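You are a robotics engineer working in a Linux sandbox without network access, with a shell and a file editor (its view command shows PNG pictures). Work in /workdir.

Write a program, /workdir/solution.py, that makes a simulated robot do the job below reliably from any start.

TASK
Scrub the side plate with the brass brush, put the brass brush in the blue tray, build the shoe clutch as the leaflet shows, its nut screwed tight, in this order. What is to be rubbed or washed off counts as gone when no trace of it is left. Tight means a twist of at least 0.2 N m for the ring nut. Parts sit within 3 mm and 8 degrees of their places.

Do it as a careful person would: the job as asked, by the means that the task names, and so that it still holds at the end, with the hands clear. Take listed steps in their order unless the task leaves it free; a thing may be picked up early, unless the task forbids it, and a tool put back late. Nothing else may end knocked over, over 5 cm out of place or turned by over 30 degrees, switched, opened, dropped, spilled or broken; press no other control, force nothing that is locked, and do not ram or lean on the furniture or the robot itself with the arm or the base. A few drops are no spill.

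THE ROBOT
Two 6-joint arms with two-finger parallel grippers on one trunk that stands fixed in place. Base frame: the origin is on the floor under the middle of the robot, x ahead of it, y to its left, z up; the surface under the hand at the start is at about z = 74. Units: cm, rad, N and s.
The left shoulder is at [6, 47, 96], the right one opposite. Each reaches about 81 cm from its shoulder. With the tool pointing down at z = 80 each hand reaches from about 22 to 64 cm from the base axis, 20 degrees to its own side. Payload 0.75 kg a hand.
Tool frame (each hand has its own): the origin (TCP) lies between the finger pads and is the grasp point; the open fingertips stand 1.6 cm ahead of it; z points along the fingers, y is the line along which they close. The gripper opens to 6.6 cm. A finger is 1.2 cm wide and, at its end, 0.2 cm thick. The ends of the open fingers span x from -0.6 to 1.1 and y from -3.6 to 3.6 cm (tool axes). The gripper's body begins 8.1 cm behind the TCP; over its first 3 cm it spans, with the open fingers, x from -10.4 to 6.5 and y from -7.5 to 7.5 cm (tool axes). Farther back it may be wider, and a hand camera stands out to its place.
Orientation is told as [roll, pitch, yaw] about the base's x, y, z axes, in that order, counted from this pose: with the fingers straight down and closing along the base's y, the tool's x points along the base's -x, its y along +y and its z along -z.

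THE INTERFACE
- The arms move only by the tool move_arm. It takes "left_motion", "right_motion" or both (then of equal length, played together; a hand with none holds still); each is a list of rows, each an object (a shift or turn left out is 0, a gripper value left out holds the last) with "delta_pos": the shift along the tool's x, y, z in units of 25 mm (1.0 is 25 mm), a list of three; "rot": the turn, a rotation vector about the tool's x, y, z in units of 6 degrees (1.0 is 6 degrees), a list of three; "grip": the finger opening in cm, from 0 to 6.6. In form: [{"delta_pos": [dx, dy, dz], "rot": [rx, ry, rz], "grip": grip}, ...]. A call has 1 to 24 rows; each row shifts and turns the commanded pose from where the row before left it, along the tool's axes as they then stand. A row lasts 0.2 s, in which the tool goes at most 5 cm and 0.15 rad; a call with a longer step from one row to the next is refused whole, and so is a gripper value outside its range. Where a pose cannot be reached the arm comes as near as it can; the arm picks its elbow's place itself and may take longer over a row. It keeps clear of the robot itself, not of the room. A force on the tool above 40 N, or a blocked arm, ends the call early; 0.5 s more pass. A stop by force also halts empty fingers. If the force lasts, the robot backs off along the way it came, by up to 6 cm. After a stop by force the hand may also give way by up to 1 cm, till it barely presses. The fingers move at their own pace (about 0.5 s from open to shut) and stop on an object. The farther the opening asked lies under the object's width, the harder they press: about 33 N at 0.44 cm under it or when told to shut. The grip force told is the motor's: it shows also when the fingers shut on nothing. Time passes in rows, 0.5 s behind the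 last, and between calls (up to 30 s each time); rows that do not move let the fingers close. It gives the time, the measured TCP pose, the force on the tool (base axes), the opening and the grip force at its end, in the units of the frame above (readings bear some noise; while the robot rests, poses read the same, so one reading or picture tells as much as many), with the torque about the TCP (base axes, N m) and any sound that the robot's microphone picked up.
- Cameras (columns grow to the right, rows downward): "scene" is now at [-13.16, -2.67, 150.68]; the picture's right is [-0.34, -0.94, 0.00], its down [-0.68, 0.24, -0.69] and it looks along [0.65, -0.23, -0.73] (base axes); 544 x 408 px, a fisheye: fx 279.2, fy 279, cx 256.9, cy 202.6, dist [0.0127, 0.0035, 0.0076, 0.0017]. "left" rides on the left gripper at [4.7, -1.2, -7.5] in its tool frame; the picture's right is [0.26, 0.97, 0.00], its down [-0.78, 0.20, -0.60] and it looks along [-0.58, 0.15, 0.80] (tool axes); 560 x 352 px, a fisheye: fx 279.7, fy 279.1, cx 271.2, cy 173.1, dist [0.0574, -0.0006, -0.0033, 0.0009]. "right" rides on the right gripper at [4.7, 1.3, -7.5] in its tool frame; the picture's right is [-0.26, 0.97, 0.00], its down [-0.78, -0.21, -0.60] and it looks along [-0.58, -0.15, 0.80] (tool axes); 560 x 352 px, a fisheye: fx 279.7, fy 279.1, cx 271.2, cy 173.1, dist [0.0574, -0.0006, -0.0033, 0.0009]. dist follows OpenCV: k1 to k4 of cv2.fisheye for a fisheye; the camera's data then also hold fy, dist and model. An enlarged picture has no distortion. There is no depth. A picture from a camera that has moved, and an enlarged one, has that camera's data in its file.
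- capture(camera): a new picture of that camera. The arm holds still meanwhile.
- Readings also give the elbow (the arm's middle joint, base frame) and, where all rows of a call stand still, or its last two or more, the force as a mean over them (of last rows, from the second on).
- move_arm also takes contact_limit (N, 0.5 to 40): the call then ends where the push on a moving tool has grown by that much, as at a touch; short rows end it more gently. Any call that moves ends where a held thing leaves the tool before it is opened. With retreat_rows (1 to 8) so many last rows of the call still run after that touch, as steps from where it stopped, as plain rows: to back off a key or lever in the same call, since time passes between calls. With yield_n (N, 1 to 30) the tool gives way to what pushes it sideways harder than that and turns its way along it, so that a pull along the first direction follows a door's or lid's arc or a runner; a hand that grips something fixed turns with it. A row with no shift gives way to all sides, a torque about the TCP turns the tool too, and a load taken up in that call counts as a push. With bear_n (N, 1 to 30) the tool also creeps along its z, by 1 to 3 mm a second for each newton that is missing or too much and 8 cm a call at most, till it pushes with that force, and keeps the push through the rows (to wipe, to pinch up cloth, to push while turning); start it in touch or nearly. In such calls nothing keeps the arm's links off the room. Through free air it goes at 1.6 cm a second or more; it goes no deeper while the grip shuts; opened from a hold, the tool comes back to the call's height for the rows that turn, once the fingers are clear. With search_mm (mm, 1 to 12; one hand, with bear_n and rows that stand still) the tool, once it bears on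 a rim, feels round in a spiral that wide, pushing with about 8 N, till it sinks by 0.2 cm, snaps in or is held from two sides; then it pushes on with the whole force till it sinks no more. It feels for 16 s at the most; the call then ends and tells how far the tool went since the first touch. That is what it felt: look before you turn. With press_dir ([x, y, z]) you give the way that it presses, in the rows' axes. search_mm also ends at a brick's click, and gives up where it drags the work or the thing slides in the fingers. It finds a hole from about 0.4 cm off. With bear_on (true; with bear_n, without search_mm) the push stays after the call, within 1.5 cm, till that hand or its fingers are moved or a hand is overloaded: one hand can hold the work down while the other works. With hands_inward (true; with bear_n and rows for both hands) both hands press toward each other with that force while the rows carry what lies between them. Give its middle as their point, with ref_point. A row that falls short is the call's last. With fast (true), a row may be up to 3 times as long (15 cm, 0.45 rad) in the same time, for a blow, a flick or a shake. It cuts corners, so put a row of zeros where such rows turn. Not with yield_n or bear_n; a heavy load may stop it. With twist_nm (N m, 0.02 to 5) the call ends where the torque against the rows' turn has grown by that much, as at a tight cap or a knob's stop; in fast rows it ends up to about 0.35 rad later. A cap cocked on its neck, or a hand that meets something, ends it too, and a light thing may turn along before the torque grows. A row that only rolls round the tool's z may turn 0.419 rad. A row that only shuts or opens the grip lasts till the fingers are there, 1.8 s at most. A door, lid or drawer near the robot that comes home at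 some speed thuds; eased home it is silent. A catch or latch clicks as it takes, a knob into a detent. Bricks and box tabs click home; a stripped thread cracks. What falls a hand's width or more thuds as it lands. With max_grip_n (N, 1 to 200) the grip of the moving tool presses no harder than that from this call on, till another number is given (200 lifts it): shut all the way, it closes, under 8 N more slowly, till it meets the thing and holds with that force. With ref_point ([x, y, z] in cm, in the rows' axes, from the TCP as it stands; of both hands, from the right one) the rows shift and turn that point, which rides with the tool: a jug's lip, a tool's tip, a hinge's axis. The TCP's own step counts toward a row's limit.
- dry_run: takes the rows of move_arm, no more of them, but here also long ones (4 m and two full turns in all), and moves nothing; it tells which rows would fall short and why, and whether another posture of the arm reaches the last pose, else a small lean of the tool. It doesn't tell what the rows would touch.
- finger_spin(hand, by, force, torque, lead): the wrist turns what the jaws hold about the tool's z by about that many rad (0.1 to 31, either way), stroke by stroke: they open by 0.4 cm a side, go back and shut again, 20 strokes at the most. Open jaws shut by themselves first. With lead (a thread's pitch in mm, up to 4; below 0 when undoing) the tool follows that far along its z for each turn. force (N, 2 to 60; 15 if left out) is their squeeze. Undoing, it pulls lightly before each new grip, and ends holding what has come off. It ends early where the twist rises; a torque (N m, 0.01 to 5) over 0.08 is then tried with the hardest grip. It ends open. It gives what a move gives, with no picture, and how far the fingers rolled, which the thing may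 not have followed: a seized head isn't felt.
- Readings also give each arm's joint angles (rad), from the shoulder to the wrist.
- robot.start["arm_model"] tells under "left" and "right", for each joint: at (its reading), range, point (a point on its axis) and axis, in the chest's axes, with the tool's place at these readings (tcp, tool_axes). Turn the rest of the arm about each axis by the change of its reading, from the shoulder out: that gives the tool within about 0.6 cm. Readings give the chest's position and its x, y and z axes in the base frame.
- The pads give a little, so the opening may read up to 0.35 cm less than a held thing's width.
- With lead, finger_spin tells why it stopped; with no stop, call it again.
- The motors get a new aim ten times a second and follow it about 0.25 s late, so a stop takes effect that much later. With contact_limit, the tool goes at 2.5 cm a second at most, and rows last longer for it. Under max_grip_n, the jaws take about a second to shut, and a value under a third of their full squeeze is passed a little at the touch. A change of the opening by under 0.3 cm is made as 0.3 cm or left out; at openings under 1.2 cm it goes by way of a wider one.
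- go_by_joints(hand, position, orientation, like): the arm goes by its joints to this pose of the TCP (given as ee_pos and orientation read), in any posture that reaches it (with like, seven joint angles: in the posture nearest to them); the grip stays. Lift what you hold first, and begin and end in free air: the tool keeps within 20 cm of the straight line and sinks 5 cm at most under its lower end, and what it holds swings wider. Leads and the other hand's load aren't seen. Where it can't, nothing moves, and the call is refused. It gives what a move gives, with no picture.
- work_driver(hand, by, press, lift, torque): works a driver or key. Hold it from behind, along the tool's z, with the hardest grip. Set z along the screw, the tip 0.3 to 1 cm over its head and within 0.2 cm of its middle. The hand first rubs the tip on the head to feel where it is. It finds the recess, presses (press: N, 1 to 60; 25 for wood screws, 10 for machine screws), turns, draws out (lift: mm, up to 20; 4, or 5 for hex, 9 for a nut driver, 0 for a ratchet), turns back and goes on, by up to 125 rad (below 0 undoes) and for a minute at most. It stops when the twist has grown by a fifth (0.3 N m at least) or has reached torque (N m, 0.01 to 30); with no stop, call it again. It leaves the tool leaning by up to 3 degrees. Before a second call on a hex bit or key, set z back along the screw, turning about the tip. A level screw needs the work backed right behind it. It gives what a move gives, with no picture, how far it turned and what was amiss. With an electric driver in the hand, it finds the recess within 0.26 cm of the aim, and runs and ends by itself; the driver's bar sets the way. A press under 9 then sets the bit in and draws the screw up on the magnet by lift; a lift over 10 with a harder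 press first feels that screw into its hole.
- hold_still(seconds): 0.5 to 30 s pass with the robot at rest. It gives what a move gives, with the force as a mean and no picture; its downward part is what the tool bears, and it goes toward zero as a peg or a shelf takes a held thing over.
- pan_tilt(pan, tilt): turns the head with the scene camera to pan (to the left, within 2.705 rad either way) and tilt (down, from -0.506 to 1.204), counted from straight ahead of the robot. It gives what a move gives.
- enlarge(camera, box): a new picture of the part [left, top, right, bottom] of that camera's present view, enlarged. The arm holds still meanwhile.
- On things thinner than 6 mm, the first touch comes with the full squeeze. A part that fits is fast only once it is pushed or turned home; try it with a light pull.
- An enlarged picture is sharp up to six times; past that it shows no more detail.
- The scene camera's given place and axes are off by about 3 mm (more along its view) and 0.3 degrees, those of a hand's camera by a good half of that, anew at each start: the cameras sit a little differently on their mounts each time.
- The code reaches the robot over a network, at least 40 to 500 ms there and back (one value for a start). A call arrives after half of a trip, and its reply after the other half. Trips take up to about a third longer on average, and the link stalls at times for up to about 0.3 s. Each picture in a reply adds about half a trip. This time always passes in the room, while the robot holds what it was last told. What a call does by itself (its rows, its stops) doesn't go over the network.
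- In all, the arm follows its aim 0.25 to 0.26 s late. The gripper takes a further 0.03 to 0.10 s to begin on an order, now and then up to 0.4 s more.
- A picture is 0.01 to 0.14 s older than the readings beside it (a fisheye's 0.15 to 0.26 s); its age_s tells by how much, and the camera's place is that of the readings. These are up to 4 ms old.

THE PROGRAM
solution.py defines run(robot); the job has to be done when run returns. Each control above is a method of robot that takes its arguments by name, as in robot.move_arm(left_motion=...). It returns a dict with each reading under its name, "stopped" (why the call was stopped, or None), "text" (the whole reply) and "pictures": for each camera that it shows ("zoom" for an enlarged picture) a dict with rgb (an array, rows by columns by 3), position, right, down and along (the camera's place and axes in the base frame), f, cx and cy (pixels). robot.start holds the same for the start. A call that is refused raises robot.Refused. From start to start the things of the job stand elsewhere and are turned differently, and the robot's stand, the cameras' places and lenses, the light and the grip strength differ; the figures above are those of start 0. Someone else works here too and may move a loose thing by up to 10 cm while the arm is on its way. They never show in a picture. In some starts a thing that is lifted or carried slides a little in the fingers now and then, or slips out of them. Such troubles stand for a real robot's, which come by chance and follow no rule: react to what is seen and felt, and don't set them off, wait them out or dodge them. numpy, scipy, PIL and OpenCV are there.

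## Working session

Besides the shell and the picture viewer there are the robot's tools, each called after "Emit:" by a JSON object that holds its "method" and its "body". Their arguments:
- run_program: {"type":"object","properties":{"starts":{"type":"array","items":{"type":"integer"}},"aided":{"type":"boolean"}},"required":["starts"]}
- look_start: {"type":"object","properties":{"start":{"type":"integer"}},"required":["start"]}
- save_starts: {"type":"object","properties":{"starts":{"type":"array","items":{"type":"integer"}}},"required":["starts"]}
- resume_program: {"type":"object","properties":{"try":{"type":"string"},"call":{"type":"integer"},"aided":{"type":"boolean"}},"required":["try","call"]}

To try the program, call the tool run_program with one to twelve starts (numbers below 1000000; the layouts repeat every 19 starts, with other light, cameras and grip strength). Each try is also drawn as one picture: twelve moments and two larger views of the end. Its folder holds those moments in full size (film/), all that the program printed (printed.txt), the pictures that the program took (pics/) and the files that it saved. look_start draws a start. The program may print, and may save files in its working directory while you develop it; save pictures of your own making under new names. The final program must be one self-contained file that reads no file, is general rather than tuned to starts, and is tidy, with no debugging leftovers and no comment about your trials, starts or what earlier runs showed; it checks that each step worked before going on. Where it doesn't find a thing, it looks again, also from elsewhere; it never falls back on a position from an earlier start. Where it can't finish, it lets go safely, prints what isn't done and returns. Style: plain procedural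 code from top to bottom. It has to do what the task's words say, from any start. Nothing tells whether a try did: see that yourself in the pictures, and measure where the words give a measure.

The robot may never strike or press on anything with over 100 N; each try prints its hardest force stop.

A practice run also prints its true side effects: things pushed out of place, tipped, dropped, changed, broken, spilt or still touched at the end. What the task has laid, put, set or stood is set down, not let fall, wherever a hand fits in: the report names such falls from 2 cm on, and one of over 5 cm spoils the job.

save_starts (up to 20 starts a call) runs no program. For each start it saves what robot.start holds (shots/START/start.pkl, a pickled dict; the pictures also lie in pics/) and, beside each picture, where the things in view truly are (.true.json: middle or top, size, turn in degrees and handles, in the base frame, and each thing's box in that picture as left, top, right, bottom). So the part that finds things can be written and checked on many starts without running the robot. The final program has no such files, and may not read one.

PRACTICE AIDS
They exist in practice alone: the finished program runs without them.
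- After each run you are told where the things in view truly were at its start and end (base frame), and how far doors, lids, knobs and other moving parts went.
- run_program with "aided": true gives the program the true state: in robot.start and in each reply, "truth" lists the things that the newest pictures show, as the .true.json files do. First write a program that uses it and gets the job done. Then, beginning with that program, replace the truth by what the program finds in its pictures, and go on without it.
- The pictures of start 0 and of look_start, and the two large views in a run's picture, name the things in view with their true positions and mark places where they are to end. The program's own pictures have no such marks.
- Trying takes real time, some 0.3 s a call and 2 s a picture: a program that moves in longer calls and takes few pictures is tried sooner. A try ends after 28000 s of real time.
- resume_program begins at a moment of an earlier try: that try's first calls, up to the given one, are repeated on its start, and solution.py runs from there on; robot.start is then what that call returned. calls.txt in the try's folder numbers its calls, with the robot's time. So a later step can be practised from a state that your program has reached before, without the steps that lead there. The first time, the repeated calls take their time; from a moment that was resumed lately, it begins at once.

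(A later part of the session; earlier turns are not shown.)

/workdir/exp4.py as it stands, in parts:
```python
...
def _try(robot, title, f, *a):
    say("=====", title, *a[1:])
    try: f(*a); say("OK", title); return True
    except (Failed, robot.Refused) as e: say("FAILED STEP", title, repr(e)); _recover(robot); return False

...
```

Emit:
{"method": "run_program", "body": {"starts": [19,20,22,23,24,25,26,30,33,34,36,37], "aided": true}}

```text
start 19: the program ran to its end; ended at 151 s after 244 calls; force stops 4, the hardest at 40 N; side effects: none; picture: runs/011_start19/film.png
truly, at the start (base frame, cm): brass brush middle [30.7, -2.0, 75.5], turned -101.0 degrees; side plate middle [38.0, 17.6, 76.7], turned -90.0 degrees; tin top [53.1, 25.2, 75.6], turned -90.0 degrees; clutch shoe middle [60.7, -9.1, 75.9], turned 40.0 degrees; clutch shoe middle [42.1, -18.2, 75.9], turned -38.0 degrees; clutch shoe middle [30.1, -15.4, 75.4], turned -69.0 degrees; clutch drum middle [57.9, -22.4, 77.6], turned 81.0 degrees; ring nut middle [35.8, 9.4, 75.8], turned -102.0 degrees; blue tray middle [53.1, 25.2, 76.1], turned -90.0 degrees; shoe clutch board middle [47.8, 3.0, 75.4], turned -90.0 degrees; drive plate on its holder middle [53.3, 3.0, 80.1], turned -90.0 degrees
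truly, at the end (base frame, cm): brass brush middle [30.7, -2.0, 75.5], turned -101.0 degrees; side plate middle [53.3, 3.0, 79.9], turned 0.0 degrees; tin top [53.1, 25.2, 75.6], turned -90.0 degrees; clutch shoe middle [60.7, -9.2, 75.9], turned 40.0 degrees; clutch shoe middle [42.0, -18.2, 75.9], turned -38.0 degrees; clutch shoe middle [30.1, -15.4, 75.4], turned -69.0 degrees; clutch drum middle [53.3, 3.0, 81.0], turned 91.0 degrees; ring nut middle [35.8, 9.4, 75.8], turned -102.0 degrees; blue tray middle [53.1, 25.2, 76.1], turned -90.0 degrees

start 20: the program ran to its end; ended at 408 s after 375 calls; force stops 4, the hardest at 40 N; side effects: none; picture: runs/011_start20/film.png
truly, at the start (base frame, cm): brass brush middle [37.3, 1.4, 76.9], turned -26.0 degrees; side plate middle [38.0, 12.6, 76.7], turned -90.0 degrees; tin top [53.1, 20.2, 75.6], turned -90.0 degrees; clutch shoe middle [57.2, -15.9, 75.9], turned 37.0 degrees; clutch shoe middle [39.7, -9.6, 75.9], turned 172.0 degrees; clutch shoe middle [30.6, -28.3, 75.5], turned -50.0 degrees; clutch drum middle [43.3, -29.9, 77.3], turned 163.0 degrees; ring nut middle [52.3, 8.1, 75.8], turned 89.0 degrees; blue tray middle [53.1, 20.2, 76.1], turned -90.0 degrees; shoe clutch board middle [47.8, -2.0, 75.4], turned -90.0 degrees; drive plate on its holder middle [53.3, -2.0, 80.1], turned -90.0 degrees; orange washing basket middle [69.2, 39.4, 78.2], turned -90.0 degrees; blue work shirt middle [71.4, 40.2, 78.8], its own corners (two of the hem, then the upper outer ends) [[70.6, 49.6, 74.8], [73.3, 39.1, 74.6], [58.4, 48.2, 75.6], [77.4, 47.2, 74.5]], the middle of its top edge [68.1, 29.1, 74.8], 12% lying open
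truly, at the end (base frame, cm): brass brush middle [37.3, 1.4, 76.8], turned -26.0 degrees; side plate middle [38.0, 12.7, 76.9], turned -133.0 degrees; tin top [53.1, 20.2, 75.6], turned -90.0 degrees; clutch shoe middle [57.2, -15.9, 75.9], turned 37.0 degrees; clutch shoe middle [39.7, -9.6, 75.9], turned 172.0 degrees; clutch shoe middle [30.6, -28.3, 75.5], turned -50.0 degrees; clutch drum middle [53.3, -2.1, 81.0], turned -88.0 degrees; ring nut middle [52.3, 8.1, 75.8], turned 89.0 degrees; blue tray middle [53.1, 20.2, 76.1], turned -90.0 degrees

start 22: the program ran to its end; ended at 240 s after 308 calls; force stops 5, the hardest at 40 N; side effects: none; picture: runs/011_start22/film.png
truly, at the start (base frame, cm): brass brush middle [37.3, 6.0, 76.8], turned -90.0 degrees; side plate middle [38.0, 22.6, 76.7], turned -90.0 degrees; tin top [53.1, 30.2, 75.6], turned -90.0 degrees; clutch shoe middle [47.6, -5.6, 75.9], turned -38.0 degrees; clutch shoe middle [39.7, -19.2, 75.7], turned 131.0 degrees; clutch shoe middle [31.0, -14.1, 75.7], turned 91.0 degrees; clutch drum middle [56.6, -17.8, 77.6], turned 160.0 degrees; ring nut middle [59.7, -2.2, 75.8], turned -174.0 degrees; shoe clutch board middle [47.8, 8.0, 75.4], turned -90.0 degrees; drive plate on its holder middle [53.3, 8.0, 80.1], turned -90.0 degrees; blue tray middle [53.1, 30.2, 76.1], turned -90.0 degrees
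truly, at the end (base frame, cm): brass brush middle [37.3, 6.0, 76.8], turned -90.0 degrees; side plate middle [53.3, 7.9, 79.9], turned 120.0 degrees; tin top [53.1, 30.2, 75.6], turned -90.0 degrees; clutch shoe middle [47.6, -5.6, 75.9], turned -38.0 degrees; clutch shoe middle [39.7, -19.2, 75.7], turned 131.0 degrees; clutch shoe middle [31.0, -14.1, 75.7], turned 91.0 degrees; clutch drum middle [58.3, -10.7, 77.6], turned 169.0 degrees; ring nut middle [59.7, -2.2, 75.8], turned -174.0 degrees; blue tray middle [53.1, 30.2, 76.1], turned -90.0 degrees

start 23: the program ran to its end; ended at 587 s after 531 calls; force stops 0; side effects: none; picture: runs/011_start23/film.png
truly, at the start (base frame, cm): brass brush middle [37.9, -20.2, 75.5], turned -85.0 degrees; side plate middle [38.0, 17.6, 76.7], turned -90.0 degrees; tin top [53.1, 25.2, 75.6], turned -90.0 degrees; clutch shoe middle [44.6, -8.3, 75.9], turned -104.0 degrees; clutch shoe middle [44.9, -19.7, 75.9], turned -112.0 degrees; clutch shoe middle [31.0, -20.2, 75.6], turned 115.0 degrees; clutch drum middle [57.5, -16.2, 77.6], turned -90.0 degrees; ring nut middle [32.5, -0.7, 75.8], turned 97.0 degrees; shoe clutch board middle [47.8, 3.0, 75.4], turned -90.0 degrees; drive plate on its holder middle [53.3, 3.0, 80.1], turned -90.0 degrees; blue tray middle [53.1, 25.2, 76.1], turned -90.0 degrees
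truly, at the end (base frame, cm): brass brush middle [37.9, -20.1, 75.5], turned -85.0 degrees; side plate middle [53.2, 3.2, 79.9], turned -120.0 degrees; tin top [53.1, 25.3, 75.6], turned -90.0 degrees; clutch shoe middle [44.5, -8.2, 75.9], turned -104.0 degrees; clutch shoe middle [44.9, -19.6, 75.9], turned -112.0 degrees; clutch shoe middle [30.7, -20.1, 75.5], turned 119.0 degrees; clutch drum middle [53.3, 3.1, 81.0], turned -72.0 degrees; ring nut middle [53.2, 3.1, 84.0], turned 115.0 degrees; blue tray middle [53.1, 25.3, 76.1], turned -90.0 degrees

start 24: the program ran to its end; ended at 855 s after 558 calls; force stops 0; side effects: none; picture: runs/011_start24/film.png
truly, at the start (base frame, cm): brass brush middle [32.3, -4.0, 76.8], turned -90.0 degrees; side plate middle [33.0, 12.6, 76.7], turned -90.0 degrees; tin top [48.1, 20.2, 75.6], turned -90.0 degrees; clutch shoe middle [40.2, -14.5, 75.9], turned 57.0 degrees; clutch shoe middle [41.2, -24.4, 75.9], turned -17.0 degrees; clutch shoe middle [29.0, -29.0, 75.7], turned -60.0 degrees; clutch drum middle [52.5, -21.2, 77.6], turned -90.0 degrees; ring nut middle [55.4, 11.2, 75.8], turned -91.0 degrees; shoe clutch board middle [42.8, -2.0, 75.4], turned -90.0 degrees; blue tray middle [48.1, 20.2, 76.1], turned -90.0 degrees; drive plate on its holder middle [48.3, -2.0, 80.1], turned -90.0 degrees; shoe clutch leaflet middle [73.8, -9.6, 87.3], turned -92.0 degrees
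truly, at the end (base frame, cm): brass brush middle [23.1, -3.4, 75.6], turned -88.0 degrees; side plate middle [34.8, -7.3, 75.3], turned -59.0 degrees; tin top [49.2, 21.1, 75.6], turned -90.0 degrees; clutch shoe middle [41.1, -13.6, 75.9], turned 57.0 degrees; clutch shoe middle [42.1, -23.6, 75.9], turned -18.0 degrees; clutch shoe middle [29.5, -28.8, 75.5], turned -67.0 degrees; clutch drum middle [49.4, -1.1, 81.0], turned -129.0 degrees; ring nut middle [49.4, -1.2, 84.0], turned 169.0 degrees; blue tray middle [49.2, 21.1, 76.1], turned -90.0 degrees; orange washing basket middle [66.2, 38.1, 78.2], turned -93.0 degrees

start 25: the program ran to its end; ended at 865 s after 559 calls; force stops 0; side effects: none; picture: runs/011_start25/film.png
truly, at the start (base frame, cm): brass brush middle [39.8, -6.2, 76.8], turned -131.0 degrees; side plate middle [43.0, 7.6, 76.7], turned -90.0 degrees; tin top [58.1, 15.2, 75.6], turned -90.0 degrees; clutch shoe middle [49.4, -19.2, 75.9], turned 164.0 degrees; clutch shoe middle [51.0, -31.4, 75.9], turned 90.0 degrees; clutch shoe middle [40.0, -26.0, 75.9], turned -38.0 degrees; clutch drum middle [61.0, -27.9, 77.6], turned -178.0 degrees; ring nut middle [62.7, 4.3, 75.8], turned -176.0 degrees; blue tray middle [58.1, 15.2, 76.1], turned -90.0 degrees; shoe clutch board middle [52.8, -7.0, 75.4], turned -90.0 degrees; drive plate on its holder middle [58.3, -7.0, 80.1], turned -90.0 degrees
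truly, at the end (base frame, cm): brass brush middle [39.5, -6.1, 76.8], turned -135.0 degrees; side plate middle [58.0, -7.1, 79.9], turned 120.0 degrees; tin top [58.1, 15.2, 75.6], turned -90.0 degrees; clutch shoe middle [49.4, -19.1, 75.9], turned 164.0 degrees; clutch shoe middle [51.0, -31.3, 75.9], turned 90.0 degrees; clutch shoe middle [40.0, -26.0, 75.9], turned -38.0 degrees; clutch drum middle [58.0, -7.1, 81.0], turned -169.0 degrees; ring nut middle [58.0, -7.2, 84.0], turned 147.0 degrees

start 26: the program ran to its end; ended at 529 s after 470 calls; force stops 0; side effects: none; picture: runs/011_start26/film.png
truly, at the start (base frame, cm): brass brush middle [37.3, -9.0, 76.8], turned -90.0 degrees; side plate middle [38.0, 7.6, 76.7], turned -90.0 degrees; tin top [53.1, 15.2, 75.6], turned -90.0 degrees; clutch shoe middle [45.0, -19.7, 75.9], turned -114.0 degrees; clutch shoe middle [32.1, -13.7, 75.9], turned -14.0 degrees; clutch shoe middle [30.8, -23.2, 75.7], turned 33.0 degrees; clutch drum middle [48.6, -32.5, 77.6], turned 87.0 degrees; ring nut middle [52.2, 7.2, 75.8], turned -73.0 degrees; shoe clutch board middle [47.8, -7.0, 75.4], turned -90.0 degrees; drive plate on its holder middle [53.3, -7.0, 80.1], turned -90.0 degrees; blue tray middle [53.1, 15.2, 76.1], turned -90.0 degrees; orange washing basket middle [63.3, 32.6, 78.2], turned -91.0 degrees
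truly, at the end (base frame, cm): brass brush middle [37.4, -9.0, 76.8], turned -90.0 degrees; side plate middle [53.4, -7.0, 79.9], turned -120.0 degrees; tin top [53.2, 15.2, 75.6], turned -90.0 degrees; clutch shoe middle [45.1, -19.6, 75.9], turned -114.0 degrees; clutch shoe middle [32.2, -13.7, 75.9], turned -14.0 degrees; clutch shoe middle [30.8, -23.1, 75.7], turned 34.0 degrees; clutch drum middle [53.4, -7.0, 81.0], turned 30.0 degrees; ring nut middle [53.4, -7.0, 84.0], turned -168.0 degrees; orange washing basket middle [63.3, 32.6, 78.2], turned -91.0 degrees; blue work shirt middle [65.6, 33.4, 78.8], its own corners (two of the hem, then the upper outer ends) [[64.9, 42.8, 74.8], [67.5, 32.3, 74.6], [52.7, 41.5, 75.6], [71.7, 40.2, 74.5]], the middle of its top edge [62.1, 22.3, 74.8], 12% lying open

start 30: the program ran to its end; ended at 740 s after 625 calls; force stops 0; side effects: none; picture: runs/011_start30/film.png
truly, at the start (base frame, cm): brass brush middle [35.9, 2.5, 76.0], turned 19.0 degrees; side plate middle [38.0, 12.6, 76.7], turned -90.0 degrees; tin top [53.1, 20.2, 75.6], turned -90.0 degrees; clutch shoe middle [47.5, -15.6, 75.9], turned -38.0 degrees; clutch shoe middle [40.7, -25.4, 75.9], turned 54.0 degrees; clutch shoe middle [30.9, -21.8, 75.7], turned 15.0 degrees; clutch drum middle [55.1, -29.7, 77.3], turned 35.0 degrees; ring nut middle [54.4, 8.3, 75.8], turned 149.0 degrees; blue tray middle [53.1, 20.2, 76.1], turned -90.0 degrees; shoe clutch board middle [47.8, -2.0, 75.4], turned -90.0 degrees; drive plate on its holder middle [53.3, -2.0, 80.1], turned -90.0 degrees; orange washing basket middle [67.3, 38.3, 78.2], turned -86.0 degrees; blue work shirt middle [69.5, 39.3, 78.8], its own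 corners (two of the hem, then the upper outer ends) [[67.9, 48.6, 74.8], [71.5, 38.3, 74.6], [55.9, 46.2, 75.6], [74.9, 46.6, 74.5]], the middle of its top edge [67.0, 27.9, 74.8], 12% lying open
truly, at the end (base frame, cm): brass brush middle [36.0, 2.6, 76.0], turned 19.0 degrees; side plate middle [53.2, -2.0, 79.9], turned -121.0 degrees; tin top [54.8, 21.2, 75.6], turned -93.0 degrees; clutch shoe middle [47.6, -15.5, 75.9], turned -38.0 degrees; clutch shoe middle [40.8, -25.3, 75.9], turned 54.0 degrees; clutch shoe middle [30.9, -21.8, 75.7], turned 14.0 degrees; clutch drum middle [53.3, -2.0, 81.0], turned 110.0 degrees; ring nut middle [53.3, -2.1, 84.0], turned 74.0 degrees; blue tray middle [54.8, 21.2, 76.1], turned -93.0 degrees

start 33: the program ran to its end; ended at 863 s after 526 calls; force stops 0; side effects: none; picture: runs/011_start33/film.png
truly, at the start (base frame, cm): brass brush middle [36.6, -9.5, 76.3], turned -53.0 degrees; side plate middle [38.0, 12.6, 76.7], turned -90.0 degrees; tin top [53.1, 20.2, 75.6], turned -90.0 degrees; clutch shoe middle [47.6, -15.5, 75.9], turned -38.0 degrees; clutch shoe middle [41.0, -28.8, 75.7], turned 81.0 degrees; clutch shoe middle [32.1, -22.4, 75.9], turned -78.0 degrees; clutch drum middle [57.5, -21.2, 77.6], turned -90.0 degrees; ring nut middle [30.4, 13.5, 75.4], turned -90.0 degrees; shoe clutch board middle [47.8, -2.0, 75.4], turned -90.0 degrees; drive plate on its holder middle [53.3, -2.0, 80.1], turned -90.0 degrees; blue tray middle [53.1, 20.2, 76.1], turned -90.0 degrees
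truly, at the end (base frame, cm): brass brush middle [35.3, -11.7, 76.2], turned -50.0 degrees; side plate middle [53.3, -2.0, 79.9], turned 120.0 degrees; tin top [53.1, 20.2, 75.6], turned -90.0 degrees; clutch shoe middle [47.6, -15.5, 75.9], turned -38.0 degrees; clutch shoe middle [41.0, -28.9, 75.6], turned 80.0 degrees; clutch shoe middle [32.1, -22.3, 75.9], turned -78.0 degrees; clutch drum middle [53.3, -2.0, 81.0], turned -133.0 degrees; ring nut middle [53.3, -2.0, 84.0], turned -82.0 degrees; blue tray middle [53.1, 20.2, 76.1], turned -90.0 degrees

start 34: the program ran to its end; ended at 300 s after 360 calls; force stops 6, the hardest at 40 N; side effects: none; picture: runs/011_start34/film.png
truly, at the start (base frame, cm): brass brush middle [41.5, 7.8, 76.8], turned -90.0 degrees; side plate middle [43.0, 27.6, 76.7], turned -90.0 degrees; tin top [58.1, 35.2, 75.6], turned -90.0 degrees; clutch shoe middle [52.6, -0.5, 75.9], turned -38.0 degrees; clutch shoe middle [50.1, -9.8, 75.9], turned 109.0 degrees; clutch shoe middle [40.0, -12.8, 75.9], turned -71.0 degrees; clutch drum middle [62.5, -6.2, 77.6], turned -90.0 degrees; ring nut middle [56.2, 28.5, 75.8], turned 108.0 degrees; blue tray middle [58.1, 35.2, 76.1], turned -90.0 degrees; shoe clutch board middle [52.8, 13.0, 75.4], turned -90.0 degrees; drive plate on its holder middle [58.3, 13.0, 80.1], turned -90.0 degrees; orange washing basket middle [70.9, 54.0, 78.2], turned -92.0 degrees; blue work shirt middle [73.2, 54.8, 78.8], its own corners (two of the hem, then the upper outer ends) [[72.7, 64.2, 74.8], [75.0, 53.7, 74.6], [60.4, 63.2, 75.6], [79.4, 61.5, 74.5]], the middle of its top edge [69.5, 43.8, 74.8], 12% lying open
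truly, at the end (base frame, cm): brass brush middle [37.8, 8.6, 76.3], turned -89.0 degrees; side plate middle [42.7, 27.5, 76.9], turned 151.0 degrees; tin top [58.1, 35.2, 75.6], turned -90.0 degrees; clutch shoe middle [52.6, -0.5, 75.9], turned -38.0 degrees; clutch shoe middle [49.9, -9.8, 75.9], turned 110.0 degrees; clutch shoe middle [40.0, -12.8, 75.9], turned -71.0 degrees; clutch drum middle [57.7, -8.9, 77.6], turned -83.0 degrees; ring nut middle [56.2, 28.5, 75.8], turned 108.0 degrees; blue tray middle [58.1, 35.2, 76.1], turned -90.0 degrees

start 36: the program ran to its end; ended at 249 s after 338 calls; force stops 4, the hardest at 40 N; side effects: none; picture: runs/011_start36/film.png
truly, at the start (base frame, cm): brass brush middle [43.2, -1.4, 76.8], turned -45.0 degrees; side plate middle [43.0, 12.6, 76.7], turned -90.0 degrees; tin top [58.1, 20.2, 75.6], turned -90.0 degrees; clutch shoe middle [43.2, -14.5, 75.9], turned 149.0 degrees; clutch shoe middle [50.9, -29.2, 75.6], turned -15.0 degrees; clutch shoe middle [36.8, -25.1, 75.9], turned -146.0 degrees; clutch drum middle [62.5, -21.2, 77.6], turned -90.0 degrees; ring nut middle [51.8, 8.9, 75.8], turned -160.0 degrees; shoe clutch board middle [52.8, -2.0, 75.4], turned -90.0 degrees; blue tray middle [58.1, 20.2, 76.1], turned -90.0 degrees; drive plate on its holder middle [58.3, -2.0, 80.1], turned -90.0 degrees
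truly, at the end (base frame, cm): brass brush middle [43.2, -1.8, 76.8], turned -41.0 degrees; side plate middle [56.7, -0.6, 79.9], turned 121.0 degrees; tin top [60.8, 21.9, 75.6], turned -96.0 degrees; clutch shoe middle [43.2, -14.4, 75.9], turned 149.0 degrees; clutch shoe middle [50.8, -29.2, 75.6], turned -14.0 degrees; clutch shoe middle [36.8, -25.1, 75.9], turned -146.0 degrees; clutch drum middle [60.5, -17.3, 77.6], turned -86.0 degrees; ring nut middle [51.7, 8.9, 75.8], turned -160.0 degrees

start 37: the program ran to its end; ended at 247 s after 311 calls; force stops 6, the hardest at 40 N; side effects: none; picture: runs/011_start37/film.png
truly, at the start (base frame, cm): brass brush middle [37.7, -3.9, 75.9], turned -52.0 degrees; side plate middle [43.0, 17.6, 76.7], turned -90.0 degrees; tin top [58.1, 25.2, 75.6], turned -90.0 degrees; clutch shoe middle [52.0, -9.1, 75.9], turned 177.0 degrees; clutch shoe middle [49.9, -24.8, 75.4], turned 16.0 degrees; clutch shoe middle [41.7, -24.2, 75.6], turned 98.0 degrees; clutch drum middle [62.5, -16.2, 77.6], turned -90.0 degrees; ring nut middle [51.6, 16.0, 75.8], turned 109.0 degrees; shoe clutch board middle [52.8, 3.0, 75.4], turned -90.0 degrees; drive plate on its holder middle [58.3, 3.0, 80.1], turned -90.0 degrees; blue tray middle [58.1, 25.2, 76.1], turned -90.0 degrees
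truly, at the end (base frame, cm): brass brush middle [37.7, -3.9, 75.9], turned -52.0 degrees; side plate middle [58.3, 2.9, 79.9], turned -120.0 degrees; tin top [58.1, 25.2, 75.6], turned -90.0 degrees; clutch shoe middle [52.0, -9.1, 75.9], turned 177.0 degrees; clutch shoe middle [49.9, -24.8, 75.4], turned 16.0 degrees; clutch shoe middle [41.7, -24.2, 75.6], turned 98.0 degrees; clutch drum middle [63.4, -17.0, 77.6], turned -77.0 degrees; ring nut middle [51.6, 16.0, 75.8], turned 109.0 degrees; blue tray middle [58.1, 25.2, 76.1], turned -90.0 degrees
```

```bash
cd /workdir; grep -h "TRIAL" runs/011_*/log.txt | grep -v " shut " | sed 's/^\[[^]]*\] TRIAL//; s/\[(.side plate., / /' | sort | cut -c1-150; for f in runs/011_*; do echo == $f; grep -E "FAILED STEP|OK |plan_move .*merit" $f/log.txt | cut -c1-130 | sed 's/ *-> plan_move//; s/ to \[.*goal//; s/FAILED STEP/F/; s/ cpu.*//' | tr '\n' ';' | cut -c1-1300; echo; done
```

```text
 p28 l8 d0.62 held lean 1.3 d [-0.2   0.13 -0.05] r [-0.5  0.2 -0.8] w 2.94  [43.8, 17.4, 80.2], -92.0, 0), ('drive plate ', [58.3, 3.0, 80.1], -90.0,
 p28 l8 d0.62 held lean 4.1 d [ 0.12  0.04 -0.12] r [-0.8 -0.6 -2.3] w 2.9  [37.9, 12.9, 79.4], -88.0, 2), ('drive plate ', [53.3, -2.0, 80.1], -90.0,
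 p28 l8 d0.62 lift lean 1.5 d [-0.15  0.13 -0.06] r [-0.2  0.2  0. ] w 2.94  [43.3, 17.2, 77.5], -92.0, 1), ('drive plate ', [58.3, 3.0, 80.1], -90.0,
 p28 l8 d0.62 lift lean 3.8 d [ 0.13  0.04 -0.15] r [-0.9 -0.4 -2.3] w 2.9  [38.3, 12.7, 77.6], -88.0, 1), ('drive plate ', [53.3, -2.0, 80.1], -90.0,
 p32 l2 d0.45 held lean 3.1 d [-0.14  0.1  -0.18] r [ 0.4 -0.5  0.8] w 2.94  [37.7, 11.5, 80.0], -88.0, 1), ('drive plate ', [53.3, -2.0, 80.1], -90.0
 p32 l2 d0.45 held lean 3.9 d [-0.12 -0.04 -0.14] r [-0.5  0.2  0.2] w 2.94  [38.0, 7.9, 79.5], -90.0, 0), ('drive plate ', [53.3, -7.0, 80.1], -90.0,
 p32 l2 d0.45 lift lean 3.4 d [-0.11  0.1  -0.19] r [ 0.6 -0.3  1.3] w 2.94  [37.5, 11.5, 77.6], -88.0, 1), ('drive plate ', [53.3, -2.0, 80.1], -90.0
 p32 l2 d0.45 lift lean 3.9 d [-0.12 -0.03 -0.16] r [-0.5  0.4  0.3] w 2.94  [37.9, 7.9, 77.4], -90.0, 1), ('drive plate ', [53.3, -7.0, 80.1], -90.0,
 p32 l2 d0.45 lift lean 6.8 d [-0.01 -0.09  0.17] r [-2.2  2.2  9.1] w 2.78  [38.0, 17.6, 77.0], -91.0, 8), ('drive plate ', [53.3, 3.0, 80.1], -90.0,
 p32 l2 d0.62 held lean 1.3 d [-0.09 -0.03 -0.04] r [-0.2 -0.  -1.2] w 2.94  [33.1, 12.6, 79.6], -90.0, 0), ('drive plate ', [48.3, -2.0, 80.1], -90.0
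 p32 l2 d0.62 lift lean 0.5 d [0.66 0.83 0.94] r [-2.3  0.6 -7.5] w 2.66  [40.2, 10.6, 76.7], -85.0, 17), ('drive plate ', [53.3, -2.0, 80.1], -90.0, 
 p32 l2 d0.62 lift lean 1.1 d [-0.1  -0.03 -0.06] r [-0.1  0.  -1. ] w 2.94  [33.0, 12.7, 77.6], -90.0, 0), ('drive plate ', [48.3, -2.0, 80.1], -90.0
 p32 l6 d0.62 held lean 2.5 d [ 0.13  0.   -0.06] r [ 0.8 -0.6  1.3] w 2.94  [38.3, 13.2, 80.1], -88.0, 0), ('drive plate ', [53.3, -2.0, 80.1], -90.0
 p32 l6 d0.62 held lean 3.1 d [-0.17  0.02  0.15] r [ 0.5 -0.6  1.1] w 2.93  [38.0, 17.6, 79.7], -90.0, 1), ('drive plate ', [53.3, 3.0, 80.1], -90.0,
 p32 l6 d0.62 lift lean 2.5 d [ 0.14 -0.03 -0.16] r [ 0.6 -0.4  1.2] w 2.94  [38.4, 13.6, 77.4], -87.0, 1), ('drive plate ', [53.3, -2.0, 80.1], -90.0
 p32 l6 d0.62 lift lean 3.8 d [-0.18  0.01  0.11] r [ 0.2 -0.8  1. ] w 2.94  [38.0, 17.7, 77.5], -90.0, 1), ('drive plate ', [53.3, 3.0, 80.1], -90.0,
 p37 l2 d0.8 held lean 1.7 d [-0.06  0.04 -0.11] r [ 0.6 -0.5  1.1] w 2.96  [32.9, 11.9, 79.9], -93.0, 1), ('drive plate ', [48.3, -2.0, 80.1], -90.0,
 p37 l2 d0.8 held lean 4.1 d [ 0.07 -0.01 -0.41] r [ 0.2  0.3 -3. ] w 2.86  [38.1, 12.5, 79.2], -88.0, 0), ('drive plate ', [53.3, -2.0, 80.1], -90.0,
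 p37 l2 d0.8 lift lean 1.7 d [-0.22  0.11  0.01] r [-0.1 -0.6  0.2] w 2.96  [32.8, 12.1, 77.7], -94.0, 1), ('drive plate ', [48.3, -2.0, 80.1], -90.0,
 p37 l2 d0.8 lift lean 4.5 d [ 0.06 -0.02 -0.44] r [-0.3  0.2 -2.9] w 2.88  [38.1, 12.9, 77.4], -88.0, 0), ('drive plate ', [53.3, -2.0, 80.1], -90.0,
 p37 l6 d0.62 held lean 0.8 d [-0.04  0.   -0.04] r [ 0.   0.  -0.3] w 2.97  [42.5, 17.6, 79.6], -90.0, 0), ('drive plate ', [58.3, 3.0, 80.1], -90.0,
 p37 l6 d0.62 held lean 1.3 d [-0.14  0.13 -0.02] r [0.2 0.2 0.4] w 2.94  [39.1, 21.7, 80.0], -95.0, 0), ('drive plate ', [53.3, 8.0, 80.1], -90.0, 0)
 p37 l6 d0.62 held lean 1.4 d [-0.04 -0.02 -0.18] r [ 0.3  0.1 -0.3] w 2.92  [42.8, 28.0, 79.4], -90.0, 0), ('drive plate ', [58.3, 13.0, 80.1], -90.0
 p37 l6 d0.62 lift lean 0.3 d [-0.06  0.05 -0.14] r [-0.2  0.   0.2] w 2.97  [42.9, 17.6, 77.6], -89.0, 0), ('drive plate ', [58.3, 3.0, 80.1], -90.0,
 p37 l6 d0.62 lift lean 1.6 d [-0.13  0.13 -0.03] r [0.4 0.2 0.8] w 2.94  [38.8, 21.7, 77.5], -96.0, 0), ('drive plate ', [53.3, 8.0, 80.1], -90.0, 0)
 p37 l6 d0.62 lift lean 1.8 d [-0.06 -0.   -0.22] r [0.3 0.1 0.1] w 2.95  [42.9, 27.9, 77.5], -89.0, 0), ('drive plate ', [58.3, 13.0, 80.1], -90.0, 0
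 p42 l2 d0.4 held lean 0.8 d [-0.14  0.04 -0.4 ] r [-2.5 -2.4 -1.6] w 2.94  [37.9, 22.7, 79.5], -87.0, 3), ('drive plate ', [53.3, 8.0, 80.1], -90.0, 
 p42 l2 d0.4 lift lean 1.4 d [-0.27 -0.02 -0.34] r [-0.3 -0.5 -0.8] w 2.97  [38.1, 22.6, 77.5], -89.0, 0), ('drive plate ', [53.3, 8.0, 80.1], -90.0, 
 p42 l2 d0.4 lift lean 16.8 d [-0.45 -0.71 -0.39] r [ 0.7 18.1 -2.8] w 2.7  [43.0, 12.5, 77.1], -89.0, 8), ('drive plate ', [58.3, -2.0, 80.1], -90.0,
 p47 l0 d0.62 held lean 1.3 d [-0.14  0.01 -0.26] r [ 0.9 -0.7  0.7] w 2.97  [38.6, 7.8, 79.6], -91.0, 0), ('drive plate ', [53.3, -7.0, 80.1], -90.0,
 p47 l0 d0.62 held lean 1.9 d [-0.16 -0.05  0.06] r [-0.3  0.6 -0.2] w 2.94  [38.0, 12.4, 79.4], -90.0, 1), ('drive plate ', [53.3, -2.0, 80.1], -90.0
 p47 l0 d0.62 lift lean 1.6 d [-0.14  0.01 -0.26] r [ 0.8 -0.4  0.7] w 2.97  [38.6, 7.8, 77.5], -91.0, 0), ('drive plate ', [53.3, -7.0, 80.1], -90.0,
 p47 l0 d0.62 lift lean 1.8 d [-0.18 -0.06  0.09] r [0.3 0.5 0.2] w 2.94  [38.0, 12.8, 77.3], -90.0, 1), ('drive plate ', [53.3, -2.0, 80.1], -90.0, 0
== runs/011_start19
[24 37] F trial Failed('the plate has slipped out of the left hand');[45 43] left merit 1.39 p29>p28 True;[79 90] OK plate;[89 96] right merit 0.69 p60>p60 True;[109 127] F drum Failed('the right arm did not get through: stopped in row 6 (right hand): the force on the tool passed ;[124 147] F drum Failed('the holder is not clear to see');[130 147] F drum Failed('the holder is not clear to see');

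== runs/011_start20
[32 81] OK trial;[44 100] F trial Failed('the plate has slipped out of the left hand');[65 108] left merit 1.01 p26>p28 True;[78 141] F plate Failed('the holder is not where it was seen');[104 159] left merit 0.96 p29f>p28f True;[115 187] F plate Failed('the holder is not where it was seen');[141 207] left merit 0.80 p28>p28 True;[153 242] F plate Failed('the holder is not where it was seen');[180 264] right merit 1.12 p52>p60 True;[193 299] F drum Failed('the drum has slipped out of the right hand');[217 312] right merit 1.06 p55>p60 True;[246 382] F drum Failed('the right arm did not get through: stopped in row 5 (right hand): the force on the tool passed ;[261 402] F drum Failed('the holder is not clear to see');

== runs/011_start22
[31 38] OK trial;[51 67] OK trial;[60 72] left merit 1.39 p28>p28 True;[93 115] OK plate;[101 120] right merit -1.13 p60>p60 False;[101 120] right merit -0.09 p60>p60 False;[116 143] right merit -1.12 p60>p60 False;[116 143] right merit -0.08 p60>p60 False;[124 158] F drum Failed('the right arm did not get through: stopped in row 9 (right hand): the force on the tool passed ;[145 173] right merit -1.14 p60>p60 False;[145 173] right merit -0.09 p60>p60 False;[153 188] F drum Failed('the right arm did not get through: stopped in row 9 (right hand): the force on the tool passed ;[174 202] right merit -1.18 p54f>p54f False;[174 202] right merit -0.13 p54f>p54f False;[182 219] F drum Failed('the right arm did not get through: stopped in row 9 (right hand): the force on the tool passed ;

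== runs/011_start23
[30 44] OK trial;[43 61] F trial Failed('the plate has slipped out of the left hand');[53 69] left merit 1.45 p18f>p0 True;[80 102] OK flat;[86 102] left merit 0.92 p5>p12 False;[103 128] left merit 1.39 p28>p28 True;[137 169] OK plate;[144 173] right merit 0.63 p60>p60 True;[180 220] OK drum;[187 227] left merit 1.35 p34>p33 True;[189 238] F nut Failed('the nut is not where it was seen');[202 245] left merit 1.35 p32>p33 True;[228 281] OK nut;[392 546] OK nut 0.25;[399 560] F nut 0.12 Failed('the holder is not where it was seen');[413 580] F nut 0.04 Failed('the holder is not where it was seen');

== runs/011_start24
[30 93] OK trial;[50 130] OK trial;[50 130] left merit 1.41 p24>p24 True;[64 159] F flat Failed('the plate has slipped out of the left hand');[83 167] left merit 0.92 p13>p12 False;[91 194] F plate Failed('the fingers shut to 0.0 cm on the plate');[110 202] left merit 0.92 p10>p12 False;[122 233] F plate Failed('the fingers shut to 0.0 cm on the plate');[140 241] left merit 0.91 p22>p24 False;[149 269] F plate Failed('the plate has slipped out of the left hand');[166 276] right merit 1.29 p54>p54 True;[202 352] OK drum;[210 361] left merit 1.33 p30>p33 True;[212 377] F nut Failed('the nut is not where it was seen');[227 386] left merit 1.35 p37>p40 True;[255 445] OK nut;[389 742] F nut 0.25 Failed('the nut has slipped out of the right hand');[409 782] F nut 0.12 Failed('the nut has slipped out of the right hand');[439 843] F nut 0.04 Failed('the nut has slipped out of the right hand');

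== runs/011_start25
[23 78] F trial Failed('the plate has slipped out of the left hand');[32 85] right merit 1.38 p33>p33 True;[45 118] F flat Failed('the plate has slipped out of the right hand');[59 125] left merit 0.59 p33>p33 False;[68 151] F plate Failed('the plate has slipped out of the left hand');[81 158] left merit 0.59 p33>p33 False;[97 197] right merit 1.07 p28>p28 True;[132 255] OK plate;[138 260] right merit 1.04 p60>p60 True;[168 313] OK drum;[175 322] left merit 0.41 p52>p54 True;[205 376] OK nut;[391 761] OK nut 0.25;[413 802] F nut 0.12 Failed('the fingers shut to 0.0 cm on the nut');[441 854] F nut 0.04 Failed('the fingers shut to 0.0 cm on the nut');

== runs/011_start26
[31 38] OK trial;[51 67] OK trial;[60 72] right merit 1.29 p27>p28 True;[84 99] OK plate;[92 104] right merit 1.26 p59>p60 True;[130 164] OK drum;[138 171] left merit 0.95 p53>p54 True;[160 204] OK nut;[290 446] OK nut 0.25;[307 472] F nut 0.12 Failed('the holder is not where it was seen');[351 522] F nut 0.04 Failed('the fingers shut to 1.1 cm on the nut');

== runs/011_start30
[32 41] OK trial;[54 71] OK trial;[54 71] left merit 1.41 p24>p24 True;[80 100] OK flat;[88 100] left merit 0.53 p24>p24 False;[97 118] F plate Failed('the plate has slipped out of the left hand');[114 124] left merit 0.53 p24>p24 False;[130 149] right merit 0.97 p28>p28 True;[155 182] OK plate;[163 185] right merit 1.08 p52>p60 True;[203 236] OK drum;[211 244] left merit 1.19 p52>p54 True;[239 282] OK nut;[406 554] OK nut 0.25;[460 645] OK nut 0.12;[512 734] OK nut 0.04;

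== runs/011_start33
[30 111] OK trial;[50 150] OK trial;[50 150] left merit 1.41 p24>p24 True;[75 198] OK flat;[82 198] right merit 0.99 p26>p28 True;[97 236] F plate Failed('the holder is not where it was seen');[119 256] right merit 0.89 p27f>p28f True;[131 293] F plate Failed('the holder is not where it was seen');[154 317] left merit 0.85 p26>p28 True;[186 385] OK plate;[194 390] right merit 1.11 p60>p60 True;[225 459] OK drum;[234 468] left merit 1.26 p31f>p60 True;[236 485] F nut Failed('the left arm did not get through: out of reach');[253 494] left merit 1.26 p29>p60f True;[278 553] OK nut;[291 585] F nut 0.25 Failed('the fingers shut to 1.1 cm on the nut');[358 726] OK nut 0.12;[413 855] OK nut 0.04;

== runs/011_start34
[32 50] OK trial;[47 69] F trial Failed('the plate has slipped out of the left hand');[57 77] left merit 1.45 p8>p0 True;[70 103] F flat Failed('the plate has slipped out of the left hand');[85 109] left merit 0.92 p2>p0 False;[89 120] F plate Failed('the plate is not where it was seen');[107 127] left merit 0.75 p12>p12 False;[115 143] F plate Failed('the fingers shut to 0.0 cm on the plate');[131 151] left merit 0.84 p24>p24 False;[149 179] left merit 1.39 p28>p28 True;[161 197] F plate Failed('the holder is not where it was seen');[183 214] right merit -1.24 p60>p60 False;[183 214] right merit -0.33 p60>p60 False;[193 233] F drum Failed('the right arm did not get through: stopped in row 9 (right hand): the force on the tool passed ;[211 246] right merit -1.26 p60>p60 False;[211 246] right merit -0.38 p60>p60 False;[215 259] F drum Failed('the drum is not where it was seen');[230 266] right merit -1.25 p33>p33 False;[230 266] right merit -0.33 p60>p60 False;[238 286] F drum Failed('the right arm did not get through: stopped in row 9 (right hand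): the force on the tool passed ;

== runs/011_start36
[23 28] F trial Failed('the plate has slipped out of the left hand');[42 34] left merit 0.03 p39>p37 True;[55 55] F plate Failed('the plate lies so in the hand that its place is out of reach');[88 92] left merit 0.31 p1>p0 False;[104 116] left merit 0.64 p28>p28 True;[142 163] OK plate;[150 167] right merit 0.78 p60>p60 True;[156 178] F drum Failed('the drum is not where it was seen');[173 184] right merit 0.76 p60>p60 True;[186 205] F drum Failed('the right arm did not get through: stopped in row 5 (right hand): the force on the tool passed ;[215 230] right merit 0.73 p60>p60 True;[217 240] F drum Failed('the drum is not where it was seen');

== runs/011_start37
[32 48] OK trial;[52 78] OK trial;[60 83] left merit 0.87 p27>p28 True;[109 141] OK plate;[116 144] right merit 0.35 p60>p60 True;[129 166] F drum Failed('the right arm did not get through: stopped in row 5 (right hand): the force on the tool passed ;[153 186] right merit 0.32 p60>p60 True;[161 202] F drum Failed('the right arm did not get through: stopped in row 10 (right hand): the force on the tool passed;[179 215] right merit 0.32 p60>p60 True;[187 231] F drum Failed('the right arm did not get through: stopped in row 9 (right hand): the force on the tool passed ;
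```

```bash
cd /workdir; for s in 19 20 23 25 34 36; do f=runs/011_start$s/log.txt; n=$(grep -n "FAILED STEP trial" $f | head -1 | cut -d: -f1); echo == $s; sed -n "1,${n}p" $f | grep "===== trial" | tail -1; sed -n "$((n-14)),$((n))p" $f | grep -v "hand l off" | cut -c1-200; done
```

```text
== 19
[13 6] ===== trial 32 2 0.45
[18 32]   move l 2 to [34.64 19.69 78.  ] by [ 0.72  0.6  -1.68] err [-0.01 -0.04 -0.  ] dq -1 3 -6 -5* 8 4 F [ 1. -3.  4.] w4.49 e1.77 tz0.21 g0.1 
[19 32]     fit plate q0.70 d [0.08 0.07 0.05] r [-0.1 -0.1  0.1] 1
[21 33]     fit plate q0.68 d [-0.02 -0.03  0.05] r [0.5 0.1 1. ] 1
[21 33] TRIAL p32 l2 d0.45 shut lean 4.0 d [-0.22 -0.04  0.09] r [0.5 0.1 1. ] w 2.93 [('side plate', [38.0, 17.6, 76.7], -91.0, 0), ('drive plate ', [53.3, 3.0, 80.1], -90.0, 0)]
[22 35]   move l 3 to [34.68 19.7  78.72] by [0.  0.  0.8] err [0.1  0.15 0.18] dq 6 -6* 2 -5* 1* -19* F [ 4. -5. -8.] w2.78 e1.78 tz0.06 g33.2 
[23 35]     fit plate q0.24 d [ 0.15 -0.04  0.18] r [ 0.8 -1.7  0.6] 1
[23 35]     fit plate q0.57 d [ 0.09 -0.05  0.22] r [-2.9  1.8 -1.8] 27
[23 35] TRIAL p32 l2 d0.45 lift lean 6.8 d [-0.01 -0.09  0.17] r [-2.2  2.2  9.1] w 2.78 [('side plate', [38.0, 17.6, 77.0], -91.0, 8), ('drive plate ', [53.3, 3.0, 80.1], -90.0, 0)]
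[23 35] put_down left
[24 37]   ! move_arm stopped in row 3 (left hand): the held thing left the tool; the commanded pose is now the measured one 
[24 37]   move l 2 to [35.95 20.04 80.87] by [1.17 0.19 1.97] err [-0.03 -0.04  0.07] dq 1* -1 -4 -11* 4 15* F [-1.  3. -0.] w0.00 e1.78 tz-0.23 g25.1 STOP
[24 37] put_down FAILED the plate has slipped out of the left hand
[24 37] FAILED STEP trial Failed('the plate has slipped out of the left hand')
== 20
[32 81] ===== trial 32 2 0.62
[36 92]   move l 2 to [37.85 15.9  79.94] by [ 0.05 -1.26 -1.57] err [-0.02 -0.   -0.13] dq -0* 2 1 -1 -3 -5* F [ 2. -0.  4.] w4.63 e1.41 tz-0.20 g0.2 
[37 92]     fit plate q0.87 d [-0.03  0.04 -0.01] r [-0.4  0.1  0. ] 1
[38 94]   move l 2 to [36.99 15.16 78.05] by [-0.84 -0.74 -1.78] err [ 0.11 -0.01  0.12] dq -0 -1 -5 6 4 -3* F [ 2. -1.  4.] w4.63 e1.42 tz-0.22 g0.1 
[39 94]     fit plate q0.84 d [-0.04  0.02  0.04] r [ 0.3 -0.1  0.1] 1
[41 96]     fit plate q0.84 d [ 0.09  0.03 -0.06] r [-0.2  0.2 -1.5] 1
[41 96] TRIAL p32 l2 d0.62 shut lean 1.2 d [-0.03  0.04  0.07] r [-0.2  0.2 -1.5] w 2.9 [('side plate', [38.6, 12.4, 76.9], -88.0, 0), ('drive plate ', [53.3, -2.0, 80.1], -90.0, 0)]
[42 98]   move l 3 to [37.03 15.11 78.85] by [0.  0.  0.8] err [-0.26 -0.11  0.31] dq -5 -5* -3 5* 14* 9* F [ 3. -3. -3.] w2.66 e1.43 tz0.09 g30.8 
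[43 98]     fit plate q0.23 d [ 0.25 -0.31  0.16] r [-0.1  0.5  0.1] 1
[43 98]     fit plate q0.81 d [0.42 0.82 0.67] r [-1.6  9.5  3.9] 27
[43 98] TRIAL p32 l2 d0.62 lift lean 0.5 d [0.66 0.83 0.94] r [-2.3  0.6 -7.5] w 2.66 [('side plate', [40.2, 10.6, 76.7], -85.0, 17), ('drive plate ', [53.3, -2.0, 80.1], -90.0, 0)]
[44 100]   ! move_arm stopped in row 1 (left hand): the held thing left the tool; the commanded pose is now the measured one 
[44 100]   move l 5 to [37.03 15.11 81.05] by [0.26 0.11 1.89] err [-0.23 -0.08 -1.82] dq -6 38 2 -6* -29* 30* F [ 6. -4.  0.] w0.00 e1.43 tz-0.23 g23.8 STOP
[44 100] FAILED STEP trial Failed('the plate has slipped out of the left hand')
== 23
[30 44] ===== trial 37 2 0.62
[34 54]   move l 2 to [38.51 19.87 79.47] by [-0.25 -2.78 -0.42] err [ 0.18 -0.15  0.14] dq -1* -2 -4* -1 -4 0 F [-8.  4.  4.] w4.63 e1.41 tz-0.05 g0.0 
[35 54]     fit plate q0.72 d [ 0.18  0.11 -0.14] r [-0.1 -0.2  0.2] 1
[36 56]   move l 2 to [37.61 19.03 77.78] by [-1.08 -0.69 -1.97] err [-0.05  0.1   0.03] dq 1 1 -2* 4 8 -2 F [2. 0. 5.] w4.63 e1.44 tz-0.26 g0.1 
[37 56]     fit plate q0.73 d [ 0.02  0.22 -0.09] r [ 0.1 -0.   0.6] 1
[38 57]   move l 1 to [37.6  19.24 77.79] by [ 0.04  0.11 -0.12] err [ 0.02 -0.04  0.11] dq -0* 4* -10 4 13 1 F [12. -5. -8.] w4.63 e1.44 tz-0.24 g0.2 
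[39 57]     fit plate q0.73 d [0.04 0.03 0.07] r [ 0.  -0.1  0. ] 1
[41 59]     fit plate q0.81 d [-0.    0.05  0.06] r [ 2.7 -0.2  1.2] 1
[41 59] TRIAL p37 l2 d0.62 shut lean 4.6 d [ 0.15  0.03 -0.13] r [ 2.7 -0.2  1.2] w 2.92 [('side plate', [38.4, 16.4, 76.9], -95.0, 1), ('drive plate ', [53.3, 3.0, 80.1], -90.0, 0)]
[42 61]   ! move_arm stopped in row 4 (left hand): the held thing left the tool; the commanded pose is now the measured one 
[42 61]   move l 3 to [37.69 19.23 78.77] by [0.  0.  0.8] err [-0.1   0.14  0.39] dq 1 -9 1 7* 13* -2* F [ 7. -3. -1.] w0.00 e1.45 tz-0.13 g24.5 STOP
[43 61] FAILED STEP trial Failed('the plate has slipped out of the left hand')
== 25
[11 7] ===== trial 32 2 0.45
[14 68]   move l 2 to [39.95  9.75 79.96] by [ 2.07  1.57 -1.42] err [ 0.    0.29 -0.1 ] dq 3* -3* 10* 2 -3 -3* F [  8. -15.  -7.] w4.51 e1.23 tz0.20 g0.0 
[15 68]     fit plate q0.66 d [ 0.03 -0.11  0.01] r [ 0.5 -0.1  0.7] 1
[16 71]   move l 2 to [40.93 10.22 78.11] by [ 0.98  0.18 -1.75] err [ 0.12 -0.06  0.2 ] dq 2 -3* -2* -1 -1 5* F [-6. 10.  4.] w4.51 e1.20 tz0.24 g0.0 
[17 71]     fit plate q0.64 d [-0.03 -0.02  0.06] r [-0.6  0.1 -0.2] 1
[18 73]   move l 1 to [40.91 10.23 78.09] by [-0.14  0.07 -0.15] err [-0.02 -0.01  0.01] dq -0 -2* 3* 0* -3 -2 F [  7. -14.  -7.] w4.51 e1.22 tz0.09 g0.0 
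[19 73]     fit plate q0.65 d [ 0.03 -0.04 -0.  ] r [-0.  -0.   0.1] 1
[21 75]     fit plate q0.65 d [ 0.06 -0.01  0.03] r [-0.7 -0.2 -0.6] 1
[21 75] TRIAL p32 l2 d0.45 shut lean 0.3 d [ 0.08 -0.    0.02] r [-0.7 -0.2 -0.6] w 2.86 [('side plate', [43.0, 7.6, 76.7], -90.0, 0), ('drive plate ', [58.3, -7.0, 80.1], -90.0, 0)]
[22 78]   ! move_arm stopped in row 3 (left hand): the held thing left the tool; the commanded pose is now the measured one 
[22 78]   move l 3 to [40.86 10.24 78.98] by [0.  0.  0.8] err [ 0.1  -0.08  0.59] dq 1 -12 1 -1 2* -1* F [-0. -0.  0.] w0.00 e1.22 tz0.06 g25.7 STOP
[23 78] FAILED STEP trial Failed('the plate has slipped out of the left hand')
== 34
[32 50] ===== trial 28 8 0.62
[38 62]   move l 2 to [40.6  29.08 77.99] by [-0.63 -0.87 -1.78] err [-0.    0.01  0.  ] dq -2 -1 0 6 -2 -9 F [2. 1. 4.] w4.60 e1.58 tz-0.16 g0.0 
[39 62]     fit plate q0.85 d [ 0.07 -0.02 -0.11] r [ 0.  -0.1  0. ] 1
[40 64]   move l 1 to [40.67 29.05 77.99] by [ 0.07 -0.04 -0.11] err [ 0.32 -0.06  0.13] dq -2* -0 -10* 5 0 -8 F [-10.   2.   3.] w4.60 e1.57 tz0.17 g0.0 
[41 64]     fit plate q0.84 d [0.02 0.05 0.09] r [-0.  0.  0.] 1
[42 65]   move l 1 to [40.69 29.11 77.99] by [-0.3   0.12 -0.04] err [-0.03 -0.05  0.08] dq -3 -1* -3* 5 5* -8 F [10. -2. -8.] w4.60 e1.58 tz0.07 g0.0 
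[43 65]     fit plate q0.85 d [-0.02  0.    0.02] r [-0.   0.1  0. ] 1
[45 67]     fit plate q0.84 d [0.1  0.02 0.13] r [ 1.6  0.2 -0.5] 1
[45 67] TRIAL p28 l8 d0.62 shut lean 2.2 d [0.13 0.02 0.07] r [ 1.6  0.2 -0.5] w 2.85 [('side plate', [42.5, 26.3, 76.9], -90.0, 1), ('drive plate ', [58.3, 13.0, 80.1], -90.0, 0)]
[46 69]   ! move_arm stopped in row 4 (left hand): the held thing left the tool; the commanded pose is now the measured one 
[46 69]   move l 3 to [40.67 29.07 79.03] by [0.  0.  0.8] err [-0.15  0.14  0.2 ] dq -0 -5 1 10* 10 -7* F [ 1. -0.  1.] w0.00 e1.58 tz-0.12 g25.9 STOP
[47 69] FAILED STEP trial Failed('the plate has slipped out of the left hand')
== 36
[12 6] ===== trial 42 2 0.4
[17 24]   move l 2 to [41.24 14.94 77.9 ] by [ 1.32  0.45 -1.63] err [-0.02 -0.06  0.06] dq -3 3 -6* 0 10 -4 F [-4.  5.  4.] w4.50 e1.42 tz0.25 g0.0 
[18 24]     fit plate q0.63 d [-0.03 -0.02 -0.02] r [ 0.1 -0.1  0.4] 1
[20 25]     fit plate q0.68 d [-0.02  0.01 -0.13] r [-0.4  0.6 -1.3] 1
[20 25] TRIAL p42 l2 d0.4 shut lean 2.9 d [ 0.12  0.02 -0.09] r [-0.4  0.6 -1.3] w 2.88 [('side plate', [43.0, 12.5, 76.7], -90.0, 0), ('drive plate ', [58.3, -2.0, 80.1], -90.0, 0)]
[21 27]   move l 3 to [41.22 14.92 78.74] by [0.  0.  0.8] err [-0.11 -0.05  0.22] dq -4 -2* -2* -1* 11* 14* F [ 4. -8. -5.] w2.70 e1.42 tz-0.51 g22.4 
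[22 27]     fit plate q0.30 d [ 0.06 -0.05  0.04] r [ 2.3 -0.8  0.6] 1
[22 27]     fit plate q0.43 d [-0.07 -0.71 -0.41] r [ 2.6 -0.7  8.1] 27
[22 27] TRIAL p42 l2 d0.4 lift lean 16.8 d [-0.45 -0.71 -0.39] r [ 0.7 18.1 -2.8] w 2.7 [('side plate', [43.0, 12.5, 77.1], -89.0, 8), ('drive plate ', [58.3, -2.0, 80.1], -90.0, 0)]
[22 27] put_down left
[23 28]   ! move_arm stopped in row 3 (left hand): the held thing left the tool; the commanded pose is now the measured one 
[23 28]   move l 4 to [39.84 15.45 79.84] by [-1.27  0.58  0.88] err [ 0.39 -0.2  -0.45] dq 32* -42* 19* -64* -104 36* F [-1. -1.  0.] w0.00 e1.40 tz0.05 g17.8 STOP
[23 28] put_down FAILED the plate has slipped out of the left hand
[23 28] FAILED STEP trial Failed('the plate has slipped out of the left hand')
```

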